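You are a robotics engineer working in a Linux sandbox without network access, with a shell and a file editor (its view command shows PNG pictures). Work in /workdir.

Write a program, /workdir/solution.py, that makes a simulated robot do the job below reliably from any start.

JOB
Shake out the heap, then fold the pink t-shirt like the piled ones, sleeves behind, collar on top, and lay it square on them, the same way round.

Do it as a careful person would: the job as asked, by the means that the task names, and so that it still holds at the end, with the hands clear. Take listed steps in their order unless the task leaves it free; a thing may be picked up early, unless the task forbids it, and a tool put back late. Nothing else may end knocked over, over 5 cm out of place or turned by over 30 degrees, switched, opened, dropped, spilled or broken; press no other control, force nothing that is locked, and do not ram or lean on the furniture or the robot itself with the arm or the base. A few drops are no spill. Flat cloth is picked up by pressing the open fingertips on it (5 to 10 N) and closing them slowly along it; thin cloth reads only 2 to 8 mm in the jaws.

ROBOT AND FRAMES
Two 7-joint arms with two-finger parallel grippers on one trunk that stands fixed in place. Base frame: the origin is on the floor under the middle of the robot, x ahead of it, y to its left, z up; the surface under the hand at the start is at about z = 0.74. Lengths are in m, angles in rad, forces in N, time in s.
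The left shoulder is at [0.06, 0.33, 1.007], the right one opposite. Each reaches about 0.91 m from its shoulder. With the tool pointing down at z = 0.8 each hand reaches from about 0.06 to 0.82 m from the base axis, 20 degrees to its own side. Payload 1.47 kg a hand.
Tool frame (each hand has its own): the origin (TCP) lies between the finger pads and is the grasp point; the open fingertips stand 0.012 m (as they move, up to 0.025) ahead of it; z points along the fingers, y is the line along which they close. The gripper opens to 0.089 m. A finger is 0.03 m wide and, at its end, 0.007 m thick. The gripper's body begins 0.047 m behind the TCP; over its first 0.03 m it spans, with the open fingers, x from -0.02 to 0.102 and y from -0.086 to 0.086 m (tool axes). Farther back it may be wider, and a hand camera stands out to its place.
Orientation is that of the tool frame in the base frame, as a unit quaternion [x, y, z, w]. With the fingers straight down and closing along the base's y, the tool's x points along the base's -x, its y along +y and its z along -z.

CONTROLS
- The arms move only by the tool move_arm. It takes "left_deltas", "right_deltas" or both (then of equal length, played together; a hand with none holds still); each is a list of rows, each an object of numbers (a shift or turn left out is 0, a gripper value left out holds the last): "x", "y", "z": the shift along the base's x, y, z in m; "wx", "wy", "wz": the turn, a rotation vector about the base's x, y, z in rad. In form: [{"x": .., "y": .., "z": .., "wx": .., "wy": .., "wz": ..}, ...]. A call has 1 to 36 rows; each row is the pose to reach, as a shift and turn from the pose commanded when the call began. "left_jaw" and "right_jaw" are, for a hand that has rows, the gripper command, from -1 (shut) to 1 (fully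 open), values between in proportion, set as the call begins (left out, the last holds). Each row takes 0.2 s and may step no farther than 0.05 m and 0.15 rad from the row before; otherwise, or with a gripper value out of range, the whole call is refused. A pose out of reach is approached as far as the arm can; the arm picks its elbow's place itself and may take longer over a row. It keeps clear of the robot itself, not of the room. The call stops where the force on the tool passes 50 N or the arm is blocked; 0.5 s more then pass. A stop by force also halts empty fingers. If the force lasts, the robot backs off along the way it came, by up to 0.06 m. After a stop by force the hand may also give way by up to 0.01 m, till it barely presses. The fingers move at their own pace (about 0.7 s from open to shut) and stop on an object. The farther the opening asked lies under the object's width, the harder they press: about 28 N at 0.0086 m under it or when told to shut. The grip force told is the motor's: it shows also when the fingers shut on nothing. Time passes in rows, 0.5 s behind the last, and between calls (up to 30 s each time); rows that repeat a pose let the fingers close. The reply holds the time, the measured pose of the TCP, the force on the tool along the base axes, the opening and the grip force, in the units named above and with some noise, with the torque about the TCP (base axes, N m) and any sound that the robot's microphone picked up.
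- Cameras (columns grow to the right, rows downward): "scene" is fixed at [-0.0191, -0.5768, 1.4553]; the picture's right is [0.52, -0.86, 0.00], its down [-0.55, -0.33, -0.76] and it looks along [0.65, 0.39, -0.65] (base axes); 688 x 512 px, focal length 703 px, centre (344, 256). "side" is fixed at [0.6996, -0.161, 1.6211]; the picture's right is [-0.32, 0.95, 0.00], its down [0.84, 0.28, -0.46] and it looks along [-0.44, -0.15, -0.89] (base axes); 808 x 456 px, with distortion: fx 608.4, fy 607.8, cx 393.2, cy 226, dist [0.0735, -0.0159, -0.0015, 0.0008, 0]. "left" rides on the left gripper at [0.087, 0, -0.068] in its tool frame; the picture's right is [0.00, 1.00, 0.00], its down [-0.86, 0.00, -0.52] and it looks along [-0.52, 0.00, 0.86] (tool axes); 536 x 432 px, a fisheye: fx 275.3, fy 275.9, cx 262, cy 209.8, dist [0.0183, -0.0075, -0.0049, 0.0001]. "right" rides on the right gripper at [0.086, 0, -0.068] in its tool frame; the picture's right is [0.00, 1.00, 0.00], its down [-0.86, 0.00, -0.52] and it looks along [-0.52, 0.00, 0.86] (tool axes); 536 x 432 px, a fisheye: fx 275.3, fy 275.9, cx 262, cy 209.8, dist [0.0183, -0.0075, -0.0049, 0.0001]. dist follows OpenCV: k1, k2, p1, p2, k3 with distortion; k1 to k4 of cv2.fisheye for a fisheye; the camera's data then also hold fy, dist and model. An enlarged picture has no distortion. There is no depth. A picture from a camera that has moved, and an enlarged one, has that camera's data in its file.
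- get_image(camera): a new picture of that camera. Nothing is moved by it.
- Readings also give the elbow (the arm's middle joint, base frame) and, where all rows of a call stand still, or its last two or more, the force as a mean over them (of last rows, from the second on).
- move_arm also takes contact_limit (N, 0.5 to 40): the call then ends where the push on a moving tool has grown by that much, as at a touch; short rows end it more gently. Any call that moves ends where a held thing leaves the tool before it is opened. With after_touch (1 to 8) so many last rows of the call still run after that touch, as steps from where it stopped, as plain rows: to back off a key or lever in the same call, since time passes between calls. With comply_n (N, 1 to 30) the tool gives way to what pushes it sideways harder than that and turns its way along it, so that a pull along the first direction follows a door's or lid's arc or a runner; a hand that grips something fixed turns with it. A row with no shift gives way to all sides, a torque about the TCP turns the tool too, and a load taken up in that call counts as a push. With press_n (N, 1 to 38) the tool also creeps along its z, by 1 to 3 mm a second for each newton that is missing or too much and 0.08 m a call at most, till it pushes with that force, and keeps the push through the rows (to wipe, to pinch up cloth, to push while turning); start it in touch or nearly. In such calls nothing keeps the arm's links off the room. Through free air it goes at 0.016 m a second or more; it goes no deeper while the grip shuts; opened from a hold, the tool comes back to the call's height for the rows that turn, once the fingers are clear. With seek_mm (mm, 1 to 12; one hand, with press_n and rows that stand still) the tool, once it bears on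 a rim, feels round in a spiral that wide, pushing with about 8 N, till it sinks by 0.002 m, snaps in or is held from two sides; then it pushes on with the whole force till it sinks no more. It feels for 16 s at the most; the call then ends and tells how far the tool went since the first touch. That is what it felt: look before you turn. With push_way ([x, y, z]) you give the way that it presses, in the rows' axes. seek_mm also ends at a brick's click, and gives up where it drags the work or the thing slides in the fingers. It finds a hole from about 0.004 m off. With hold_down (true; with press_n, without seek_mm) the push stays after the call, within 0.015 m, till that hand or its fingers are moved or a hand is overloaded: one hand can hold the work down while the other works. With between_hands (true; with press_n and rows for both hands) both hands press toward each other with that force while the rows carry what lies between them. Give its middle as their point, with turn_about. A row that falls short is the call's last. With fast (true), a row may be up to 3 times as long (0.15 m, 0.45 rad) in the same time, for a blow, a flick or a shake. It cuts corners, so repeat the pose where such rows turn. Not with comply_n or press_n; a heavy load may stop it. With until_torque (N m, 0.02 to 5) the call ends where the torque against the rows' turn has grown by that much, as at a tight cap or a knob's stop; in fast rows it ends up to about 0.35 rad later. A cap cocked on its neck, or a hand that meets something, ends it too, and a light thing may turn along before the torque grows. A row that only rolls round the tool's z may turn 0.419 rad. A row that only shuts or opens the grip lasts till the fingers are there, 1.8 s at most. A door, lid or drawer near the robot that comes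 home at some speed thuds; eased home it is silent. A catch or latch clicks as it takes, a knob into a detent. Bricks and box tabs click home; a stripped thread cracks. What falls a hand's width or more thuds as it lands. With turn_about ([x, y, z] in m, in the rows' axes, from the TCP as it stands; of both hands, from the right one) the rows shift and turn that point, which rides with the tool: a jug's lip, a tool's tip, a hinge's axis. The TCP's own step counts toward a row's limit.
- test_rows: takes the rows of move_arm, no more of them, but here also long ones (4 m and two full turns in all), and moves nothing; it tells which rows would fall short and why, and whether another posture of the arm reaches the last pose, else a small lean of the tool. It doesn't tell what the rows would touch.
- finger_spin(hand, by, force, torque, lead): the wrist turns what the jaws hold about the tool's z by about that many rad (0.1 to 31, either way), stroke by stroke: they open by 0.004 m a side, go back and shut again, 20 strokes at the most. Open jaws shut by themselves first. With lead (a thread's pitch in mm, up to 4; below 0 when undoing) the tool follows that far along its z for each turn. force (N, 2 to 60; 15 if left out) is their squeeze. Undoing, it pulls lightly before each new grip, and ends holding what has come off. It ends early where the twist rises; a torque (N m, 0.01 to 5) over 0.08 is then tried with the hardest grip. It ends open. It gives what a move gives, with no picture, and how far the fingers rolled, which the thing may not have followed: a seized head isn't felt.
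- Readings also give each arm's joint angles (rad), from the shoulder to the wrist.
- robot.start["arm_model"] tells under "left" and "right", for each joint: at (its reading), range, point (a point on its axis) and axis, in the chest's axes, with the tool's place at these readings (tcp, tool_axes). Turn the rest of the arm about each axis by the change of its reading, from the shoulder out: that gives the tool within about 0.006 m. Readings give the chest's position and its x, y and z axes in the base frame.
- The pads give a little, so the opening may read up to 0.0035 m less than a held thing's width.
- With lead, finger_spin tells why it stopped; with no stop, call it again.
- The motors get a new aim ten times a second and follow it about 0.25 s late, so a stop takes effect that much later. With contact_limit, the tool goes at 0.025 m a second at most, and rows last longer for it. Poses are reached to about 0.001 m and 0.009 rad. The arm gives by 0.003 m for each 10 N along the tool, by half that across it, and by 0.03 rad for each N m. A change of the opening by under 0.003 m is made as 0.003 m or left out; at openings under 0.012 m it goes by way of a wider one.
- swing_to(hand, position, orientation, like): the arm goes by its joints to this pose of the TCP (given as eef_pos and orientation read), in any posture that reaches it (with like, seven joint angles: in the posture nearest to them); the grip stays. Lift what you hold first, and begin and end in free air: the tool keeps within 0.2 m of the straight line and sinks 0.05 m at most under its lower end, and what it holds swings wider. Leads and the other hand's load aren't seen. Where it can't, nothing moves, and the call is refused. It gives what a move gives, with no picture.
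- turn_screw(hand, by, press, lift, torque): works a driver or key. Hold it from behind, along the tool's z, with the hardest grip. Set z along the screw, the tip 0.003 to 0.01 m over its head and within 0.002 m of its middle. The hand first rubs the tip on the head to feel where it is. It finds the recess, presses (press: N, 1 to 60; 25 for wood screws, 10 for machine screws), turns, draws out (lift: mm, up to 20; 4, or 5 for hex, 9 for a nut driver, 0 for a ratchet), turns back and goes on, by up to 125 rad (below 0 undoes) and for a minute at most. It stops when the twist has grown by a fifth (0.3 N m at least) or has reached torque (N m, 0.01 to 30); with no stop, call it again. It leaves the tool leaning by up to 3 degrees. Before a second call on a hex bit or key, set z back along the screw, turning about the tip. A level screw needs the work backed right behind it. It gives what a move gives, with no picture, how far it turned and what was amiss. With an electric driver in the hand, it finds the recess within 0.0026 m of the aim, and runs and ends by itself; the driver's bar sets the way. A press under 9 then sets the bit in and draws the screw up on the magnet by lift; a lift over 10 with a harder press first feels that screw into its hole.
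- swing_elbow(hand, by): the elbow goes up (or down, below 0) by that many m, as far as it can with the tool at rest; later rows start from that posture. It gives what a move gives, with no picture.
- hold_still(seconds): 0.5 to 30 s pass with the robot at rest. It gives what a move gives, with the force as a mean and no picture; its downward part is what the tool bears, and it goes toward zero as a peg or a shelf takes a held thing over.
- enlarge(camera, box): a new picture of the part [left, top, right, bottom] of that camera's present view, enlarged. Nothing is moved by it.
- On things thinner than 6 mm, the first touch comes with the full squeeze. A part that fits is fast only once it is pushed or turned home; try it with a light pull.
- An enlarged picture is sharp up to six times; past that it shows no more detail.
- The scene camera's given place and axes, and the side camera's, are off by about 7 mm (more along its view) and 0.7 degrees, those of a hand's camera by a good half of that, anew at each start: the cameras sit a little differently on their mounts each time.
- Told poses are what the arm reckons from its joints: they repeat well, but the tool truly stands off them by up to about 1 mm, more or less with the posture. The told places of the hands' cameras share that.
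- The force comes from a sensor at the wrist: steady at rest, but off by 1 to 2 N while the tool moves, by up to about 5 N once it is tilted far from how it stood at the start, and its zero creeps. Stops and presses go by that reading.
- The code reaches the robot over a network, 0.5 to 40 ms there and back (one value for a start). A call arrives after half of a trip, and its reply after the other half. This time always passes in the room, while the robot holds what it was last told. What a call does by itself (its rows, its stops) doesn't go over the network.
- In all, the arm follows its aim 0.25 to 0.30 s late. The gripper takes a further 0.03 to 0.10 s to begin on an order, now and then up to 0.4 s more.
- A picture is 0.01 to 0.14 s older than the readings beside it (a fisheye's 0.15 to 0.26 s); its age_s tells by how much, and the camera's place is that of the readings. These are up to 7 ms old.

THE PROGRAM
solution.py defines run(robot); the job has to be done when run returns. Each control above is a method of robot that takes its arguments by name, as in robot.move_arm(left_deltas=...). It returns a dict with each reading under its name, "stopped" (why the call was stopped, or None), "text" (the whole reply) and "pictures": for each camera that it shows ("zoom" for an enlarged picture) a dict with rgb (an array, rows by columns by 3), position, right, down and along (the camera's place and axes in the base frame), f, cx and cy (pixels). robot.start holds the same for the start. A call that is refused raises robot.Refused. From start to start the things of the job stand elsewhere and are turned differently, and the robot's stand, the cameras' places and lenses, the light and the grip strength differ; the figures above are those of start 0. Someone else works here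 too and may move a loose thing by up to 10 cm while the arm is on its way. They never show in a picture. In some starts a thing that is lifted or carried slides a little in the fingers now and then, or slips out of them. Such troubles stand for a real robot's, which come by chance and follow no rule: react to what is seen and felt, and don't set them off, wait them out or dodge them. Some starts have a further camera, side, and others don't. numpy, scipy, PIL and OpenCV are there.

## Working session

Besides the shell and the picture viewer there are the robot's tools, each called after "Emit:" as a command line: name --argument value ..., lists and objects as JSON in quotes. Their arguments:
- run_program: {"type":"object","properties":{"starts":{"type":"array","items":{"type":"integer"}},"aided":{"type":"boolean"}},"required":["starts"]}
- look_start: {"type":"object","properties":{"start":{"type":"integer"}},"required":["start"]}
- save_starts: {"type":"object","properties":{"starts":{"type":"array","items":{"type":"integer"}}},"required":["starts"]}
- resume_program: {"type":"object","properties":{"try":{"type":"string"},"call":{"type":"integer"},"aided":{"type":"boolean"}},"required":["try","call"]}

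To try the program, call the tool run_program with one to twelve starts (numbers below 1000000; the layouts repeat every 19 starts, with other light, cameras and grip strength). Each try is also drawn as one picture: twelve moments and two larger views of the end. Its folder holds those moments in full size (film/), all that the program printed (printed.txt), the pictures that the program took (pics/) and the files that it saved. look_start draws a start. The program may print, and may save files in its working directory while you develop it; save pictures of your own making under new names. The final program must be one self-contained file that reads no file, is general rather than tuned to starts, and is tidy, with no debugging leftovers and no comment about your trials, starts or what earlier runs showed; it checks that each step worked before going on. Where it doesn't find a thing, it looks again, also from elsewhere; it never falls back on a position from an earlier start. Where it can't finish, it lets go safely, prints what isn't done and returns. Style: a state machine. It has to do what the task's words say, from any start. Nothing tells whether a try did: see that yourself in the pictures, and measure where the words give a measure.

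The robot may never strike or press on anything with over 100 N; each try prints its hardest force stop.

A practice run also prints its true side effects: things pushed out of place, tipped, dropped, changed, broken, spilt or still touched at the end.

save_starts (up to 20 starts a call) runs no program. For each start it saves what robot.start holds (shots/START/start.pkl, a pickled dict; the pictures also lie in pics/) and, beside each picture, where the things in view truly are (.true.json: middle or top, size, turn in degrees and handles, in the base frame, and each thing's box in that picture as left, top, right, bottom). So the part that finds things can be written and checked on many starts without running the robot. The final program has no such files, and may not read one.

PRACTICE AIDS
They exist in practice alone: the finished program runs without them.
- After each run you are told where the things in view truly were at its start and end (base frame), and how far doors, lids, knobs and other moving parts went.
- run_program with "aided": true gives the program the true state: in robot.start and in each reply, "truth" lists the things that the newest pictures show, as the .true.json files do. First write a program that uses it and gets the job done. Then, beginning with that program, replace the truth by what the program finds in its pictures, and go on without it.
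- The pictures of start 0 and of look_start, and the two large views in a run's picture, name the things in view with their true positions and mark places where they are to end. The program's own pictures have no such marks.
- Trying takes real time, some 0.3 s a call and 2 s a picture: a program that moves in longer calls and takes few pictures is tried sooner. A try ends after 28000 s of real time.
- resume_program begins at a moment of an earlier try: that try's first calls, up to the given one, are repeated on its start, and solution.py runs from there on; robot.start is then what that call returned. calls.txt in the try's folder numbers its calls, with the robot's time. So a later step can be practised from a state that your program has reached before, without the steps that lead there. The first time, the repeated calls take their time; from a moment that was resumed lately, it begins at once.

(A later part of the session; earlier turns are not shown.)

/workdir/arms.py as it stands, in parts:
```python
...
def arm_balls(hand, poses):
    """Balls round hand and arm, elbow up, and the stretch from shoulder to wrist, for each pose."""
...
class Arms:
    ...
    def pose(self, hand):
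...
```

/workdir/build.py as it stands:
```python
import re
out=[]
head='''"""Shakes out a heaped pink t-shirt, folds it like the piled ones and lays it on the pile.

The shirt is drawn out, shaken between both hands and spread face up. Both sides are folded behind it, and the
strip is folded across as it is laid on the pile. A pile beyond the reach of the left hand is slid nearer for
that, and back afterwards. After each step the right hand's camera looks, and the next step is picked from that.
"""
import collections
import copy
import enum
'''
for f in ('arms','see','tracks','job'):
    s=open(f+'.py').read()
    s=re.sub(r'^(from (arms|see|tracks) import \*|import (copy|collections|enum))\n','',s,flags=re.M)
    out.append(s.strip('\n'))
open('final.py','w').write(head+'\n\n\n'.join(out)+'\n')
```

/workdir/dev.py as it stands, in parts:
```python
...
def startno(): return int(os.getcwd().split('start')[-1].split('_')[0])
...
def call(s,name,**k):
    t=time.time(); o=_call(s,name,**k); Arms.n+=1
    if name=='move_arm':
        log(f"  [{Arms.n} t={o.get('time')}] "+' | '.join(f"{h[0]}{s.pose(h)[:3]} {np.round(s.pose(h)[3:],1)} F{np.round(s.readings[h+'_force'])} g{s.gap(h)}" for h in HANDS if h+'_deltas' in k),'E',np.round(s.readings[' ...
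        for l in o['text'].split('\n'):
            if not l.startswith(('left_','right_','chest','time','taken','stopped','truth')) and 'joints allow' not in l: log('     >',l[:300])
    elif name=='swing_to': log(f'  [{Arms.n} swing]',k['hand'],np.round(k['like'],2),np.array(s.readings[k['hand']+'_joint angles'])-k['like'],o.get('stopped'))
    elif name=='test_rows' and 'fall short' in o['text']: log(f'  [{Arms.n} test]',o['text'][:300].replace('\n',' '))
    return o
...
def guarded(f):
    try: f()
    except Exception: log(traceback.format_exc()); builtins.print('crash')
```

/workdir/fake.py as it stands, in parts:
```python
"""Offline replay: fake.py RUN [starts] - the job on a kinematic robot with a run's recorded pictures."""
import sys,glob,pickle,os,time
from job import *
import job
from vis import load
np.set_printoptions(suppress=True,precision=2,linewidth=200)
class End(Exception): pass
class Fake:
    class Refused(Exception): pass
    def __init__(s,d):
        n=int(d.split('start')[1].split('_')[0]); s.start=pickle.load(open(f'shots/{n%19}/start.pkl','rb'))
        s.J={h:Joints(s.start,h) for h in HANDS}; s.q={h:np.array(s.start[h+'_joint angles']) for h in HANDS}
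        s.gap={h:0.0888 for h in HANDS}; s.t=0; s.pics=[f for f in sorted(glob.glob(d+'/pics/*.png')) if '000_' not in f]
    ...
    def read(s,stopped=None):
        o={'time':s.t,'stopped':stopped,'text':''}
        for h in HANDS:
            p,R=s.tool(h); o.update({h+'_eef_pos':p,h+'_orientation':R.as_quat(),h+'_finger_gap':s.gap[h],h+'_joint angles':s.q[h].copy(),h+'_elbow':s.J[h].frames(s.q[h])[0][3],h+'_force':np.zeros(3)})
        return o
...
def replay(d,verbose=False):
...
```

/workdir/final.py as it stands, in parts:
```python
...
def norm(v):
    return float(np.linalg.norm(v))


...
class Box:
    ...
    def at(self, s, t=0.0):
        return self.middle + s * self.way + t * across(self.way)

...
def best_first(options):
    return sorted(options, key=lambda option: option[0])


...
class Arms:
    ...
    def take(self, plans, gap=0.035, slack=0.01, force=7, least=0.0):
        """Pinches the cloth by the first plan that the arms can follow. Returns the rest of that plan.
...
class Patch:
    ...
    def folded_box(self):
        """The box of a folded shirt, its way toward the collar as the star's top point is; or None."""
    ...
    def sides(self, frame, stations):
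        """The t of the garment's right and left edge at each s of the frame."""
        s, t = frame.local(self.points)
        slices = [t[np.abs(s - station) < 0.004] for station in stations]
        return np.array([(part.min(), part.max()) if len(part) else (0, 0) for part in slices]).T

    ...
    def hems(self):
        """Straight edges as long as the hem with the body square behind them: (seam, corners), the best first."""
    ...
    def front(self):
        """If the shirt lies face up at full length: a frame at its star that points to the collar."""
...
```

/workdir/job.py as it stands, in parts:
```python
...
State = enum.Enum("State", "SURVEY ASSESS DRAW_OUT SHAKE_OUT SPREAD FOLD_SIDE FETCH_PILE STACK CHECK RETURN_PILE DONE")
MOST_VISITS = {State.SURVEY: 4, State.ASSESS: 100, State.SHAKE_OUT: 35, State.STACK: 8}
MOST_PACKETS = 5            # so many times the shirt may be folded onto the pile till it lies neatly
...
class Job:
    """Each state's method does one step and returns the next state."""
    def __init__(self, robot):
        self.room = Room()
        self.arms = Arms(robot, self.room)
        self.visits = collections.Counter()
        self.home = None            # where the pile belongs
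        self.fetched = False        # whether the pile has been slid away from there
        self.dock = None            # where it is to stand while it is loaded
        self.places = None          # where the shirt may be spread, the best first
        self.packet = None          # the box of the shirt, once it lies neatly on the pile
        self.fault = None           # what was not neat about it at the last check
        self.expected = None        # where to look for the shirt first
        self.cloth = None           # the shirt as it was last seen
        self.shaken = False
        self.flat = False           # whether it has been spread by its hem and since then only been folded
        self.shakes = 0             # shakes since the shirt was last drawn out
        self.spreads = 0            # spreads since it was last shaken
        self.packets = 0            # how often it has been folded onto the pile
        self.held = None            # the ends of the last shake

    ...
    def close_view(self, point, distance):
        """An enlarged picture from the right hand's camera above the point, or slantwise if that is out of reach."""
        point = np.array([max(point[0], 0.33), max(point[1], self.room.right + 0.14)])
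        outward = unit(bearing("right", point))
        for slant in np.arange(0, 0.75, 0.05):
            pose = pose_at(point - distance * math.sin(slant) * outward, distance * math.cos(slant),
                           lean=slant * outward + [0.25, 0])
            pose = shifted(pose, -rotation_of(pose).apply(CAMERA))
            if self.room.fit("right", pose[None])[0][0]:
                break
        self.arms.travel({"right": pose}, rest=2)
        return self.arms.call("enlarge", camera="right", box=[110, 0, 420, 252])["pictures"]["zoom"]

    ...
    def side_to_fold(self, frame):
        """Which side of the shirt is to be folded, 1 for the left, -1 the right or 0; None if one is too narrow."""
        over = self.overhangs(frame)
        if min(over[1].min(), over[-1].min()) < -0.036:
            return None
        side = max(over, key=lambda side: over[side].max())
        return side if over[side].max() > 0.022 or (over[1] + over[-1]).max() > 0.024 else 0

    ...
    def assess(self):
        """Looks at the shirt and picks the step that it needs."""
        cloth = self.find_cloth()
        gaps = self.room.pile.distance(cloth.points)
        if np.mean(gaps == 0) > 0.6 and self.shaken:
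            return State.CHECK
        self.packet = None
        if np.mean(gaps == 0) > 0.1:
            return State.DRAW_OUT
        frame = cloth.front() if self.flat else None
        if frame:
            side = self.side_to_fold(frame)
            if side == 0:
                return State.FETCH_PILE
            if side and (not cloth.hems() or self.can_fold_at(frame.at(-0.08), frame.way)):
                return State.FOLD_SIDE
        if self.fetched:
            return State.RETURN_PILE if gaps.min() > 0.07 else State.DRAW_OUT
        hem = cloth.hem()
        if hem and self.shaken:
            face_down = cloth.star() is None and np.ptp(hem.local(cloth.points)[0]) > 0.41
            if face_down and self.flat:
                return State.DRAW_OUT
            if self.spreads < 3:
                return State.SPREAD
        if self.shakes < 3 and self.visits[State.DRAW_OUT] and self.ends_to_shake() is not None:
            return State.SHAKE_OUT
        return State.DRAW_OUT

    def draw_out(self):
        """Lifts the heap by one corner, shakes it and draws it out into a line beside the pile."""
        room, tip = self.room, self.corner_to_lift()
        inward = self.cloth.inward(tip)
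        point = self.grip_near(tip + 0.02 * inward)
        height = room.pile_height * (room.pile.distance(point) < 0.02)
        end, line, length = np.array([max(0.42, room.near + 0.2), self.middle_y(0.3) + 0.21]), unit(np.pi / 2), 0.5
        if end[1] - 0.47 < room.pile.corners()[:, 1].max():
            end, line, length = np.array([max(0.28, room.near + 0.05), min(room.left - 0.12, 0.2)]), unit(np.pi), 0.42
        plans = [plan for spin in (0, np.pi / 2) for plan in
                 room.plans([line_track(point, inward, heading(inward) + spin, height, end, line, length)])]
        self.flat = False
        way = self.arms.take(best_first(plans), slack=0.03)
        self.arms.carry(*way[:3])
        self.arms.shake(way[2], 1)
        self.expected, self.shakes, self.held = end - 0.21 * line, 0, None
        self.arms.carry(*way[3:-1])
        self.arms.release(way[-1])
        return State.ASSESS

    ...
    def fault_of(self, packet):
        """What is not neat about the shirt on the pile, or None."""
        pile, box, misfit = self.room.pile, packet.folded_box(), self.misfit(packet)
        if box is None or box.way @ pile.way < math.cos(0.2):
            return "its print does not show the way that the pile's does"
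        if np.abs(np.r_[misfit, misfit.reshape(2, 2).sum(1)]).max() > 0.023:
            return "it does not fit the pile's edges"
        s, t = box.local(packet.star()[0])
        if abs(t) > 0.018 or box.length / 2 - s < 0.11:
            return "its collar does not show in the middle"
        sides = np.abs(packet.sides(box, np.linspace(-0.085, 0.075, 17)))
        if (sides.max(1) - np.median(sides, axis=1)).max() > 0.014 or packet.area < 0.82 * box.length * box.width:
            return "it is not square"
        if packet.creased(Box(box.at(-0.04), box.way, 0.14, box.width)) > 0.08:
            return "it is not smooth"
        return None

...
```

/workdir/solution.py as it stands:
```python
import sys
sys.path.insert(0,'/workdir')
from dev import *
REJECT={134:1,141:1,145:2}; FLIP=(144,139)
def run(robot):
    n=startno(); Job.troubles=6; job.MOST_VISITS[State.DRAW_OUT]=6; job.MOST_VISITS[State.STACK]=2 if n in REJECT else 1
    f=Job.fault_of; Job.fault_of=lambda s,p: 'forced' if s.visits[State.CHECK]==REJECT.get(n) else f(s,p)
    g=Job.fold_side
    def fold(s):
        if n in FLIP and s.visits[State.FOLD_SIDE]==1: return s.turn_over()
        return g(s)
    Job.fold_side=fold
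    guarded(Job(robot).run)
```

View /workdir/v/a.jpg

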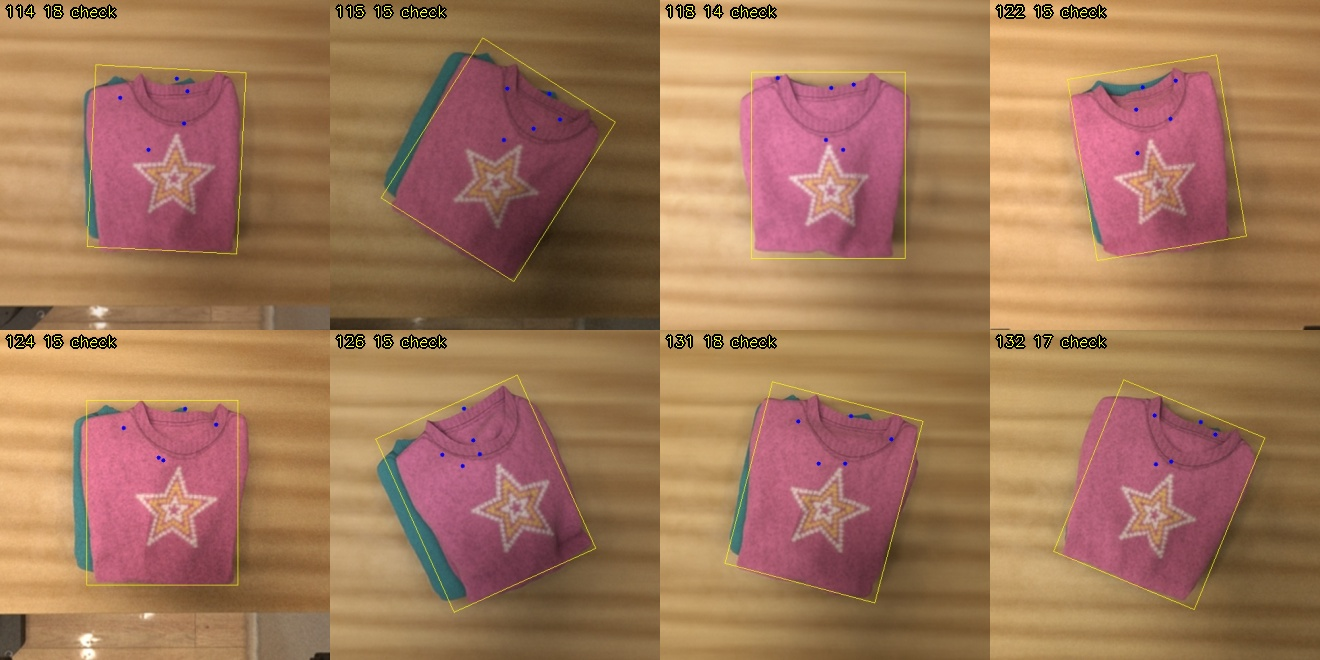

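```bash
cd /workdir && python - <<'EOF'
s=open('job.py').read()
s=s.replace("return side if over[side].max() > 0.022 or (over[1] + over[-1]).max() > 0.024 else 0","return side if over[side].max() > 0.03 or (over[1] + over[-1]).max() > 0.026 else 0")
s=s.replace('''        self.flat = False
        way = self.arms.take(best_first(plans), slack=0.03)
''','''        way = self.arms.take(best_first(plans), slack=0.03)
        self.flat = False
''')
s=s.replace('''        """What is not neat about the shirt on the pile, or None."""
        pile, box, misfit = self.room.pile, packet.folded_box(), self.misfit(packet)
''','''        """What is not neat about the shirt on the pile, or None. Early packets must be well within the limits."""
        pile, box, misfit = self.room.pile, packet.folded_box(), self.misfit(packet)
        spare = 0.002 if self.packets < MOST_PACKETS - 2 else 0
''')
s=s.replace("misfit.reshape(2, 2).sum(1)]).max() > 0.023:","misfit.reshape(2, 2).sum(1)]).max() > 0.024 - spare:")
s=s.replace("if abs(t) > 0.018 or","if abs(t) > 0.018 - spare or")
s=s.replace('''        if (sides.max(1) - np.median(sides, axis=1)).max() > 0.014 or packet.area < 0.82 * box.length * box.width:
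''','''        bulge, filled = (sides.max(1) - np.median(sides, axis=1)).max(), packet.area / (box.length * box.width)
        if bulge > 0.015 - spare or filled < 0.82 + 10 * spare:
''')
s=s.replace("if side and (not cloth.hems() or","if side and (not cloth.hems() or")
open('job.py','w').write(s)
s=open('build.py').read()
s+='''import sys
if len(sys.argv)>1:
    dev=open('dev.py').read().replace('import job\\nfrom job import *\\n','').replace('job.print=','print=')
    drv=re.sub(r'^(import sys|sys.path.*|from dev import \\*)\\n','',open(sys.argv[1]).read(),flags=re.M).replace('job.','')
    open('solution.py','w').write(open('final.py').read()+'\\n'+dev+'\\n'+drv)
'''
open('build.py','w').write(s)
s=open('dev.py').read()
s=s.replace("'E',np.round(s.readings['right_elbow'][1:],2),","'E',np.round(s.readings['right_elbow'][1:],2),'J3',round(s.readings['left_joint angles'][2],1),round(s.readings['right_joint angles'][2],1),")
open('dev.py','w').write(s)
EOF
cat > drv.py <<'EOF'
import sys
sys.path.insert(0,'/workdir')
from dev import *
REJECT={160:1,164:2}; FLIP=(158,163)
def run(robot):
    n=startno(); Job.troubles=8; job.MOST_VISITS[State.DRAW_OUT]=7
    globals()['MOST_PACKETS']=2 if n in REJECT else 1
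    f=Job.fault_of; Job.fault_of=lambda s,p: 'forced' if s.visits[State.CHECK]==REJECT.get(n) else f(s,p)
    g=Job.fold_side
    def fold(s):
        if n in FLIP and s.visits[State.FOLD_SIDE]==1:
            c=s.cloth; far=c.front().at(0.0,-0.3); s.corner_to_lift=lambda: c.outline[np.argmin(np.linalg.norm(c.outline-far,axis=1))]
            try: return s.draw_out()
            finally: del s.corner_to_lift
        return g(s)
    Job.fold_side=fold
    guarded(Job(robot).run)
EOF
python build.py drv.py && python -c "import ast;ast.parse(open('solution.py').read())" && python -m pyflakes final.py; OMP_NUM_THREADS=1 python fake.py 44 115,117
```

```text
044_start115 cpu 24 swings 2 short 0 swivel R 1.0 L 0.5 J3 R 1.4 L 0.7 wall 0.58 surv draw shak shak spre fold fold fetc stac chec retu chec <The shirt is taken off the pile again: it does not fit the pile's edge> draw END
044_start117 cpu 60 swings 14 short 0 swivel R 1.6 L 0.7 J3 R 3.1 L 1.2 wall 0.28 surv draw shak shak spre fold fold fetc stac chec <The shirt is taken off the pile again: it does not fit the pile's edge> draw draw <DRAW_OUT: the arms cannot follow any plan> END
python3.13: No module named pyflakes
```

```bash
cd /workdir && cat > t11.py <<'EOF'
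from fake import *
import fake
_m=Fake.move_arm
def m(s,**k):
    n=len(s.stats); o=_m(s,**k); S=np.array(s.stats[n:]).reshape(-1,4); a=s.job.arms; a.readings.update(o)
    R=S[S[:,0]==1]
    if len(R): print('move',a.pose('right'),s.q['right'],'sw %.1f J3 %.1f'%(abs(R[:,1]).max(),abs(R[:,2]).max()),'stray %.2f'%norm(o['right_elbow']-arm_balls('right',a.pose('right')[None])[0][0,ELBOW]))
    return o
Fake.move_arm=m
_s=Fake.swing_to
def sw(s,**k): print('swing',k['hand'],np.array(k['like'])); return _s(s,**k)
Fake.swing_to=sw
replay(glob.glob('runs/%03d_start%s'%(int(sys.argv[1]),sys.argv[2]))[0])
EOF
OMP_NUM_THREADS=1 python t11.py 44 117 | tail -42
```

```text
move [0.27 0.06 0.74 0.   0.   0.02] [ 0.59  0.32  0.46  2.34 -0.28  0.53  1.26] sw 0.1 J3 0.5 stray 0.04
move [0.27 0.06 0.74 0.   0.   0.02] [ 0.59  0.32  0.46  2.34 -0.28  0.53  1.26] sw 0.1 J3 0.5 stray 0.04
move [ 0.27 -0.06  0.91  0.    0.    0.02] [ 0.45 -0.42  0.42  2.52  0.2   1.01  0.72] sw 0.2 J3 0.6 stray 0.05
move [ 0.27  0.08  0.75  0.01 -0.4   0.02] [ 0.68  0.62  0.56  1.85 -0.49  1.2   1.48] sw 0.3 J3 0.6 stray 0.08
move [ 0.27  0.08  0.75  0.01 -0.4   0.02] [ 0.68  0.62  0.56  1.85 -0.49  1.2   1.48] sw 0.3 J3 0.6 stray 0.08
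move [ 0.27  0.09  0.84  0.06 -0.25  0.02] [ 0.6   0.38  0.65  1.92 -0.39  1.17  1.42] sw 0.3 J3 0.7 stray 0.06
move [ 0.4   0.04  1.2   0.25 -0.    0.  ] [ 0.39  0.09  0.6   1.26 -0.26  1.67  0.95] sw 0.2 J3 0.7 stray 0.01
swing right [ 0.06  0.13  1.    1.25 -0.33  1.68  0.99]
move [ 0.28 -0.56  1.08  0.25  0.    0.  ] [-0.2  -0.83 -0.48  2.3  -0.21  1.4  -0.56] sw 0.7 J3 0.9 stray 0.15
move [ 0.36 -0.69  0.86  0.   -0.   -1.38] [-0.32  0.12 -0.56  2.17  0.08  0.87  0.45] sw 0.6 J3 0.6 stray 0.02
move [ 0.36 -0.69  0.8   0.   -0.   -1.38] [-0.34  0.24 -0.53  2.22  0.19  0.72  0.38] sw 0.1 J3 0.6 stray 0.03
move [ 0.36 -0.69  0.74  0.   -0.   -1.38] [-0.4   0.39 -0.46  2.24  0.32  0.57  0.28] sw 0.2 J3 0.5 stray 0.05
move [ 0.36 -0.67  0.74  0.    0.   -1.38] [-0.35  0.34 -0.47  2.31  0.29  0.55  0.33] sw 0.2 J3 0.5 stray 0.05
move [ 0.31 -0.36  0.74  0.   -0.   -1.66] [ 0.05 -0.24 -0.21  3.   -0.14  0.38  1.64] sw 0.1 J3 0.5 stray 0.01
move [ 0.31 -0.37  0.87  0.   -0.   -1.66] [ 0.01 -0.71 -0.19  2.84 -0.14  1.01  1.61] sw 0.2 J3 0.2 stray 0.04
move [ 0.27 -0.25  1.08  0.25 -0.   -0.  ] [ 0.65 -1.1  -0.06  2.48 -0.2   1.55  0.6 ] sw 0.3 J3 0.2 stray 0.04
move [ 0.4   0.02  1.2   0.25  0.   -0.  ] [ 0.69 -0.02  0.22  1.38 -0.19  1.63  0.88] sw 0.1 J3 0.2 stray 0.00
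swing left [-0.23 -0.58  0.    2.26 -0.    1.47 -0.23]
move [ 0.46 -0.08  0.83 -0.    0.2  -1.55] [0.47 0.1  0.03 2.29 0.28 0.68 1.83] sw 0.0 J3 0.2 stray 0.00
move [ 0.46 -0.04  0.75 -0.    0.2  -1.55] [0.51 0.33 0.07 2.26 0.33 0.46 1.84] sw 0.0 J3 0.1 stray 0.00
move [ 0.46 -0.04  0.74 -0.    0.2  -1.55] [0.51 0.37 0.08 2.25 0.34 0.43 1.84] sw 0.0 J3 0.1 stray 0.00
move [ 0.46 -0.04  0.74 -0.    0.2  -1.55] [0.51 0.37 0.08 2.25 0.34 0.43 1.84] sw 0.0 J3 0.1 stray 0.00
move [ 0.46 -0.04  1.04 -0.    0.2  -1.55] [ 0.52 -0.05  0.02  1.86  0.18  1.24  2.05] sw 0.0 J3 0.1 stray 0.00
move [ 0.46 -0.31  1.04  0.01  0.2  -1.62] [ 0.28 -0.28 -0.31  2.05  0.12  1.35  1.58] sw 0.1 J3 0.3 stray 0.03
move [ 0.23 -0.3   0.8  -0.29  0.13 -1.62] [ 0.2  -0.6  -0.23  2.98  0.02  1.03  1.65] sw 0.2 J3 0.3 stray 0.04
move [ 0.23 -0.3   0.8  -0.29  0.13 -1.62] [ 0.2  -0.6  -0.23  2.98  0.02  1.03  1.65] sw 0.1 J3 0.2 stray 0.04
move [ 0.25 -0.33  0.91  0.21  0.13 -1.62] [ 0.03 -1.43 -0.22  3.04 -0.08  1.32  1.61] sw 0.5 J3 0.2 stray 0.09
move [ 0.27 -0.26  1.08  0.25  0.   -0.  ] [ 0.74 -1.11 -0.11  2.48 -0.26  1.57  0.66] sw 0.5 J3 0.2 stray 0.07
swing right [ 0.48 -1.1  -0.    2.49 -0.12  1.53  0.48]
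move [ 0.36 -0.46  1.05  0.   -0.   -0.  ] [ 0.47 -0.68 -0.61  2.19 -0.37  1.53 -0.02] sw 0.6 J3 0.6 stray 0.14
move [ 0.39  0.15  1.19  0.34  0.12 -0.  ] [ 0.82  0.2   0.32  1.2  -0.32  1.49  1.11] sw 0.6 J3 0.5 stray 0.01
move [ 0.27 -0.18  1.25  0.25  0.    0.  ] [ 0.69 -0.66  0.06  1.75 -0.14  1.86  0.69] sw 0.2 J3 0.3 stray 0.02
move [ 0.28 -0.51  1.29  0.25 -0.    0.  ] [ 0.75 -0.81 -0.5   1.45 -0.52  2.11 -0.  ] sw 1.6 J3 0.5 stray 0.22
move [ 0.45 -0.63  0.83  0.   -0.    0.82] [ 1.27 -1.24 -1.51  1.99 -1.24  1.49 -0.71] sw 1.5 J3 1.5 stray 0.30
swing right [ 1.37 -0.59 -1.91  2.05 -0.68  0.99 -1.01]
swing right [ 1.69 -0.33 -2.3   2.08 -0.33  0.86 -1.25]
swing right [ 2.06 -0.25 -2.7   2.09 -0.14  0.83 -1.38]
move [ 0.45 -0.63  0.83  0.    0.   -0.75] [ 2.24 -0.24 -2.89  2.09 -0.08  0.83  0.15] sw 0.1 J3 2.9 stray 0.02
move [ 0.45 -0.63  0.83  0.    0.   -0.75] [ 2.24 -0.24 -2.89  2.09 -0.08  0.83  0.15] sw 0.1 J3 2.9 stray 0.02
move [ 0.45 -0.63  0.88  0.   -0.   -0.75] [ 2.23 -0.16 -2.88  2.03 -0.05  0.96  0.13] sw 0.1 J3 2.9 stray 0.01
move [ 0.28 -0.55  1.2   0.25 -0.   -0.  ] [ 2.03  0.58 -3.05  1.86  0.27  1.72 -0.98] sw 0.1 J3 3.1 stray 0.02
044_start117 cpu 67 swings 14 short 0 swivel R 1.6 L 0.7 J3 R 3.1 L 1.2 wall 0.28 surv draw shak shak spre fold fold fetc stac chec <The shirt is taken off the pile again: it does not fit the pile's edge> draw draw <DRAW_OUT: the arms cannot follow any plan> END
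```

```bash
cd /workdir && sed -i 's/max(point\[0\], 0.33)/max(point[0], 0.37)/' job.py && python build.py drv.py
```

```text
(no output)
```

Emit:
run_program --starts '[153,154,155,156,158,159,160,163,164,166,168,170]' --aided true

```text
start 153: the program ran to its end; ended at 270 s after 165 calls; force stops 0; side effects: none; picture: runs/047_start153/film.png
truly, at the start (base frame, m): pink t-shirt middle [0.473, -0.442, 0.766], its own corners (two of the hem, then the upper outer ends) [[0.491, -0.447, 0.741], [0.455, -0.391, 0.741], [0.431, -0.357, 0.745], [0.543, -0.512, 0.741]], the middle of its top edge [0.467, -0.327, 0.741], 24% lying open; folded teal t-shirt middle [0.403, -0.798, 0.771], turned -121.0 degrees; folded purple t-shirt middle [0.407, -0.796, 0.75], turned -122.0 degrees
truly, at the end (base frame, m): pink t-shirt middle [0.397, -0.783, 0.795], its own corners (two of the hem, then the upper outer ends) [[0.514, -0.794, 0.787], [0.441, -0.903, 0.783], [0.423, -0.831, 0.786], [0.416, -0.813, 0.795]], the middle of its top edge [0.486, -0.841, 0.783], 28% lying open; folded teal t-shirt middle [0.408, -0.779, 0.771], turned -125.0 degrees; folded purple t-shirt middle [0.407, -0.782, 0.75], turned -125.0 degrees

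start 154: the program ran to its end; ended at 274 s after 164 calls; force stops 0; side effects: none; picture: runs/047_start154/film.png
truly, at the start (base frame, m): pink t-shirt middle [0.481, 0.069, 0.766], its own corners (two of the hem, then the upper outer ends) [[0.5, 0.065, 0.741], [0.459, 0.118, 0.741], [0.432, 0.15, 0.745], [0.556, 0.005, 0.741]], the middle of its top edge [0.466, 0.183, 0.741], 24% lying open; folded teal t-shirt middle [0.349, -0.228, 0.771], turned -81.0 degrees; folded purple t-shirt middle [0.357, -0.22, 0.75], turned -82.0 degrees
truly, at the end (base frame, m): pink t-shirt middle [0.33, -0.23, 0.796], its own corners (two of the hem, then the upper outer ends) [[0.393, -0.123, 0.786], [0.426, -0.24, 0.787], [0.378, -0.23, 0.787], [0.382, -0.209, 0.786]], the middle of its top edge [0.438, -0.216, 0.783], 28% lying open; folded teal t-shirt middle [0.343, -0.229, 0.771], turned -78.0 degrees; folded purple t-shirt middle [0.35, -0.222, 0.75], turned -79.0 degrees

start 155: the program ran to its end; ended at 331 s after 192 calls; force stops 0; side effects: none; picture: runs/047_start155/film.png
truly, at the start (base frame, m): pink t-shirt middle [0.4, -0.232, 0.766], its own corners (two of the hem, then the upper outer ends) [[0.417, -0.239, 0.741], [0.385, -0.181, 0.741], [0.364, -0.144, 0.745], [0.464, -0.308, 0.741]], the middle of its top edge [0.403, -0.117, 0.741], 24% lying open; folded teal t-shirt middle [0.343, -0.56, 0.771], turned -80.0 degrees; folded purple t-shirt middle [0.351, -0.552, 0.75], turned -81.0 degrees
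truly, at the end (base frame, m): pink t-shirt middle [0.325, -0.552, 0.796], its own corners (two of the hem, then the upper outer ends) [[0.405, -0.453, 0.792], [0.438, -0.583, 0.787], [0.373, -0.524, 0.787], [0.371, -0.555, 0.797]], the middle of its top edge [0.434, -0.549, 0.783], 28% lying open; folded teal t-shirt middle [0.338, -0.548, 0.771], turned -83.0 degrees; folded purple t-shirt middle [0.347, -0.546, 0.75], turned -84.0 degrees

start 156: the program ran to its end; ended at 225 s after 137 calls; force stops 0; side effects: none; picture: runs/047_start156/film.png
truly, at the start (base frame, m): pink t-shirt middle [0.593, -0.066, 0.766], its own corners (two of the hem, then the upper outer ends) [[0.607, -0.079, 0.741], [0.598, -0.013, 0.741], [0.592, 0.029, 0.745], [0.625, -0.16, 0.741]], the middle of its top edge [0.638, 0.04, 0.741], 24% lying open; folded teal t-shirt middle [0.61, -0.306, 0.771], turned -89.0 degrees; folded purple t-shirt middle [0.617, -0.305, 0.75], turned -90.0 degrees
truly, at the end (base frame, m): pink t-shirt middle [0.601, -0.291, 0.794], its own corners (two of the hem, then the upper outer ends) [[0.709, -0.255, 0.791], [0.718, -0.368, 0.794], [0.637, -0.25, 0.801], [0.655, -0.296, 0.796]], the middle of its top edge [0.704, -0.294, 0.79], 27% lying open; folded teal t-shirt middle [0.608, -0.295, 0.771], turned -91.0 degrees; folded purple t-shirt middle [0.615, -0.298, 0.75], turned -92.0 degrees

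start 158: the program ran to its end; ended at 509 s after 313 calls; force stops 1, the hardest at 50 N; side effects: none; picture: runs/047_start158/film.png
truly, at the start (base frame, m): pink t-shirt middle [0.524, 0.118, 0.766], its own corners (two of the hem, then the upper outer ends) [[0.543, 0.12, 0.741], [0.488, 0.158, 0.741], [0.454, 0.182, 0.745], [0.615, 0.079, 0.741]], the middle of its top edge [0.476, 0.223, 0.741], 24% lying open; folded teal t-shirt middle [0.437, -0.236, 0.771], turned -96.0 degrees; folded purple t-shirt middle [0.444, -0.241, 0.75], turned -97.0 degrees
truly, at the end (base frame, m): pink t-shirt middle [0.429, -0.236, 0.794], its own corners (two of the hem, then the upper outer ends) [[0.527, -0.182, 0.788], [0.517, -0.287, 0.788], [0.493, -0.221, 0.798], [0.463, -0.244, 0.796]], the middle of its top edge [0.536, -0.254, 0.785], 28% lying open; folded teal t-shirt middle [0.437, -0.236, 0.771], turned -96.0 degrees; folded purple t-shirt middle [0.444, -0.241, 0.75], turned -97.0 degrees

start 159: the program ran to its end; ended at 391 s after 240 calls; force stops 0; side effects: none; picture: runs/047_start159/film.png
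truly, at the start (base frame, m): pink t-shirt middle [0.56, 0.079, 0.766], its own corners (two of the hem, then the upper outer ends) [[0.576, 0.069, 0.741], [0.553, 0.132, 0.741], [0.538, 0.171, 0.745], [0.612, -0.005, 0.741]], the middle of its top edge [0.58, 0.192, 0.741], 24% lying open; folded teal t-shirt middle [0.46, -0.198, 0.771], turned -94.0 degrees; folded purple t-shirt middle [0.466, -0.201, 0.75], turned -95.0 degrees
truly, at the end (base frame, m): pink t-shirt middle [0.454, -0.197, 0.794], its own corners (two of the hem, then the upper outer ends) [[0.56, -0.161, 0.788], [0.553, -0.271, 0.794], [0.506, -0.181, 0.799], [0.492, -0.195, 0.796]], the middle of its top edge [0.56, -0.181, 0.788], 28% lying open; folded teal t-shirt middle [0.46, -0.198, 0.771], turned -94.0 degrees; folded purple t-shirt middle [0.466, -0.201, 0.75], turned -95.0 degrees

start 160: the program ran to its end; ended at 440 s after 278 calls; force stops 0; side effects: none; picture: runs/047_start160/film.png
truly, at the start (base frame, m): pink t-shirt middle [0.637, -0.123, 0.766], its own corners (two of the hem, then the upper outer ends) [[0.654, -0.132, 0.741], [0.628, -0.07, 0.741], [0.611, -0.031, 0.745], [0.693, -0.204, 0.741]], the middle of its top edge [0.652, -0.009, 0.741], 24% lying open; folded teal t-shirt middle [0.682, -0.345, 0.771], turned -80.0 degrees
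truly, at the end (base frame, m): pink t-shirt middle [0.673, -0.339, 0.794], its own corners (two of the hem, then the upper outer ends) [[0.771, -0.247, 0.789], [0.774, -0.379, 0.793], [0.733, -0.326, 0.796], [0.711, -0.361, 0.799]], the middle of its top edge [0.775, -0.312, 0.788], 28% lying open; folded teal t-shirt middle [0.683, -0.334, 0.771], turned -83.0 degrees; folded purple t-shirt middle [0.692, -0.331, 0.75], turned -83.0 degrees

start 163: the program ran to its end; ended at 677 s after 390 calls; force stops 0; side effects: none; picture: runs/047_start163/film.png
truly, at the start (base frame, m): pink t-shirt middle [0.573, -0.449, 0.766], its own corners (two of the hem, then the upper outer ends) [[0.589, -0.458, 0.741], [0.565, -0.396, 0.741], [0.55, -0.357, 0.745], [0.625, -0.532, 0.741]], the middle of its top edge [0.592, -0.335, 0.741], 24% lying open
truly, at the end (base frame, m): pink t-shirt middle [0.553, -0.739, 0.797], its own corners (two of the hem, then the upper outer ends) [[0.626, -0.637, 0.794], [0.659, -0.735, 0.792], [0.571, -0.702, 0.796], [0.593, -0.743, 0.786]], the middle of its top edge [0.653, -0.708, 0.79], 27% lying open; folded teal t-shirt middle [0.559, -0.735, 0.771], turned -72.0 degrees; folded purple t-shirt middle [0.568, -0.736, 0.75], turned -72.0 degrees

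start 164: the program ran to its end; ended at 1072 s after 623 calls; force stops 0; side effects: none; picture: runs/047_start164/film.png
truly, at the start (base frame, m): pink t-shirt middle [0.554, -0.45, 0.766], its own corners (two of the hem, then the upper outer ends) [[0.573, -0.448, 0.741], [0.519, -0.41, 0.741], [0.484, -0.386, 0.745], [0.645, -0.49, 0.741]], the middle of its top edge [0.507, -0.345, 0.741], 24% lying open; folded teal t-shirt middle [0.483, -0.7, 0.771], turned -60.0 degrees; folded purple t-shirt middle [0.488, -0.7, 0.75], turned -61.0 degrees
truly, at the end (base frame, m): pink t-shirt middle [0.467, -0.692, 0.796], its own corners (two of the hem, then the upper outer ends) [[0.531, -0.621, 0.796], [0.564, -0.674, 0.793], [0.484, -0.665, 0.796], [0.53, -0.667, 0.804]], the middle of its top edge [0.572, -0.664, 0.784], 27% lying open; folded teal t-shirt middle [0.476, -0.687, 0.771], turned -63.0 degrees; folded purple t-shirt middle [0.483, -0.692, 0.75], turned -63.0 degrees

start 166: the program ran to its end; ended at 230 s after 131 calls; force stops 0; side effects: none; picture: runs/047_start166/film.png
truly, at the start (base frame, m): pink t-shirt middle [0.512, 0.051, 0.766], its own corners (two of the hem, then the upper outer ends) [[0.529, 0.042, 0.741], [0.503, 0.104, 0.741], [0.486, 0.142, 0.745], [0.567, -0.031, 0.741]], the middle of its top edge [0.527, 0.165, 0.741], 24% lying open; folded teal t-shirt middle [0.473, -0.228, 0.771], turned -110.0 degrees; folded purple t-shirt middle [0.478, -0.229, 0.75], turned -111.0 degrees
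truly, at the end (base frame, m): pink t-shirt middle [0.464, -0.226, 0.796], its own corners (two of the hem, then the upper outer ends) [[0.581, -0.202, 0.79], [0.54, -0.288, 0.786], [0.526, -0.212, 0.787], [0.502, -0.268, 0.805]], the middle of its top edge [0.569, -0.256, 0.783], 28% lying open; folded teal t-shirt middle [0.473, -0.228, 0.771], turned -110.0 degrees; folded purple t-shirt middle [0.478, -0.229, 0.75], turned -111.0 degrees

start 168: the program ran to its end; ended at 459 s after 277 calls; force stops 0; side effects: none; picture: runs/047_start168/film.png
truly, at the start (base frame, m): pink t-shirt middle [0.537, -0.476, 0.766], its own corners (two of the hem, then the upper outer ends) [[0.552, -0.488, 0.741], [0.54, -0.422, 0.741], [0.532, -0.381, 0.745], [0.574, -0.567, 0.741]], the middle of its top edge [0.577, -0.368, 0.741], 24% lying open; folded teal t-shirt middle [0.5, -0.741, 0.771], turned -98.0 degrees
truly, at the end (base frame, m): pink t-shirt middle [0.494, -0.751, 0.794], its own corners (two of the hem, then the upper outer ends) [[0.598, -0.729, 0.788], [0.565, -0.829, 0.798], [0.561, -0.759, 0.787], [0.556, -0.793, 0.801]], the middle of its top edge [0.598, -0.772, 0.783], 29% lying open; folded teal t-shirt middle [0.5, -0.743, 0.771], turned -102.0 degrees; folded purple t-shirt middle [0.504, -0.753, 0.75], turned -103.0 degrees

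start 170: the program ran to its end; ended at 229 s after 137 calls; force stops 0; side effects: none; picture: runs/047_start170/film.png
truly, at the start (base frame, m): pink t-shirt middle [0.608, 0.035, 0.766], its own corners (two of the hem, then the upper outer ends) [[0.623, 0.023, 0.741], [0.608, 0.088, 0.741], [0.597, 0.129, 0.745], [0.649, -0.055, 0.741]], the middle of its top edge [0.642, 0.145, 0.741], 24% lying open; folded teal t-shirt middle [0.612, -0.348, 0.771], turned -111.0 degrees; folded purple t-shirt middle [0.617, -0.347, 0.75], turned -112.0 degrees
truly, at the end (base frame, m): pink t-shirt middle [0.607, -0.328, 0.795], its own corners (two of the hem, then the upper outer ends) [[0.731, -0.275, 0.786], [0.679, -0.377, 0.796], [0.655, -0.337, 0.796], [0.666, -0.36, 0.799]], the middle of its top edge [0.703, -0.375, 0.783], 28% lying open; folded teal t-shirt middle [0.611, -0.333, 0.771], turned -114.0 degrees; folded purple t-shirt middle [0.615, -0.334, 0.75], turned -114.0 degrees
```

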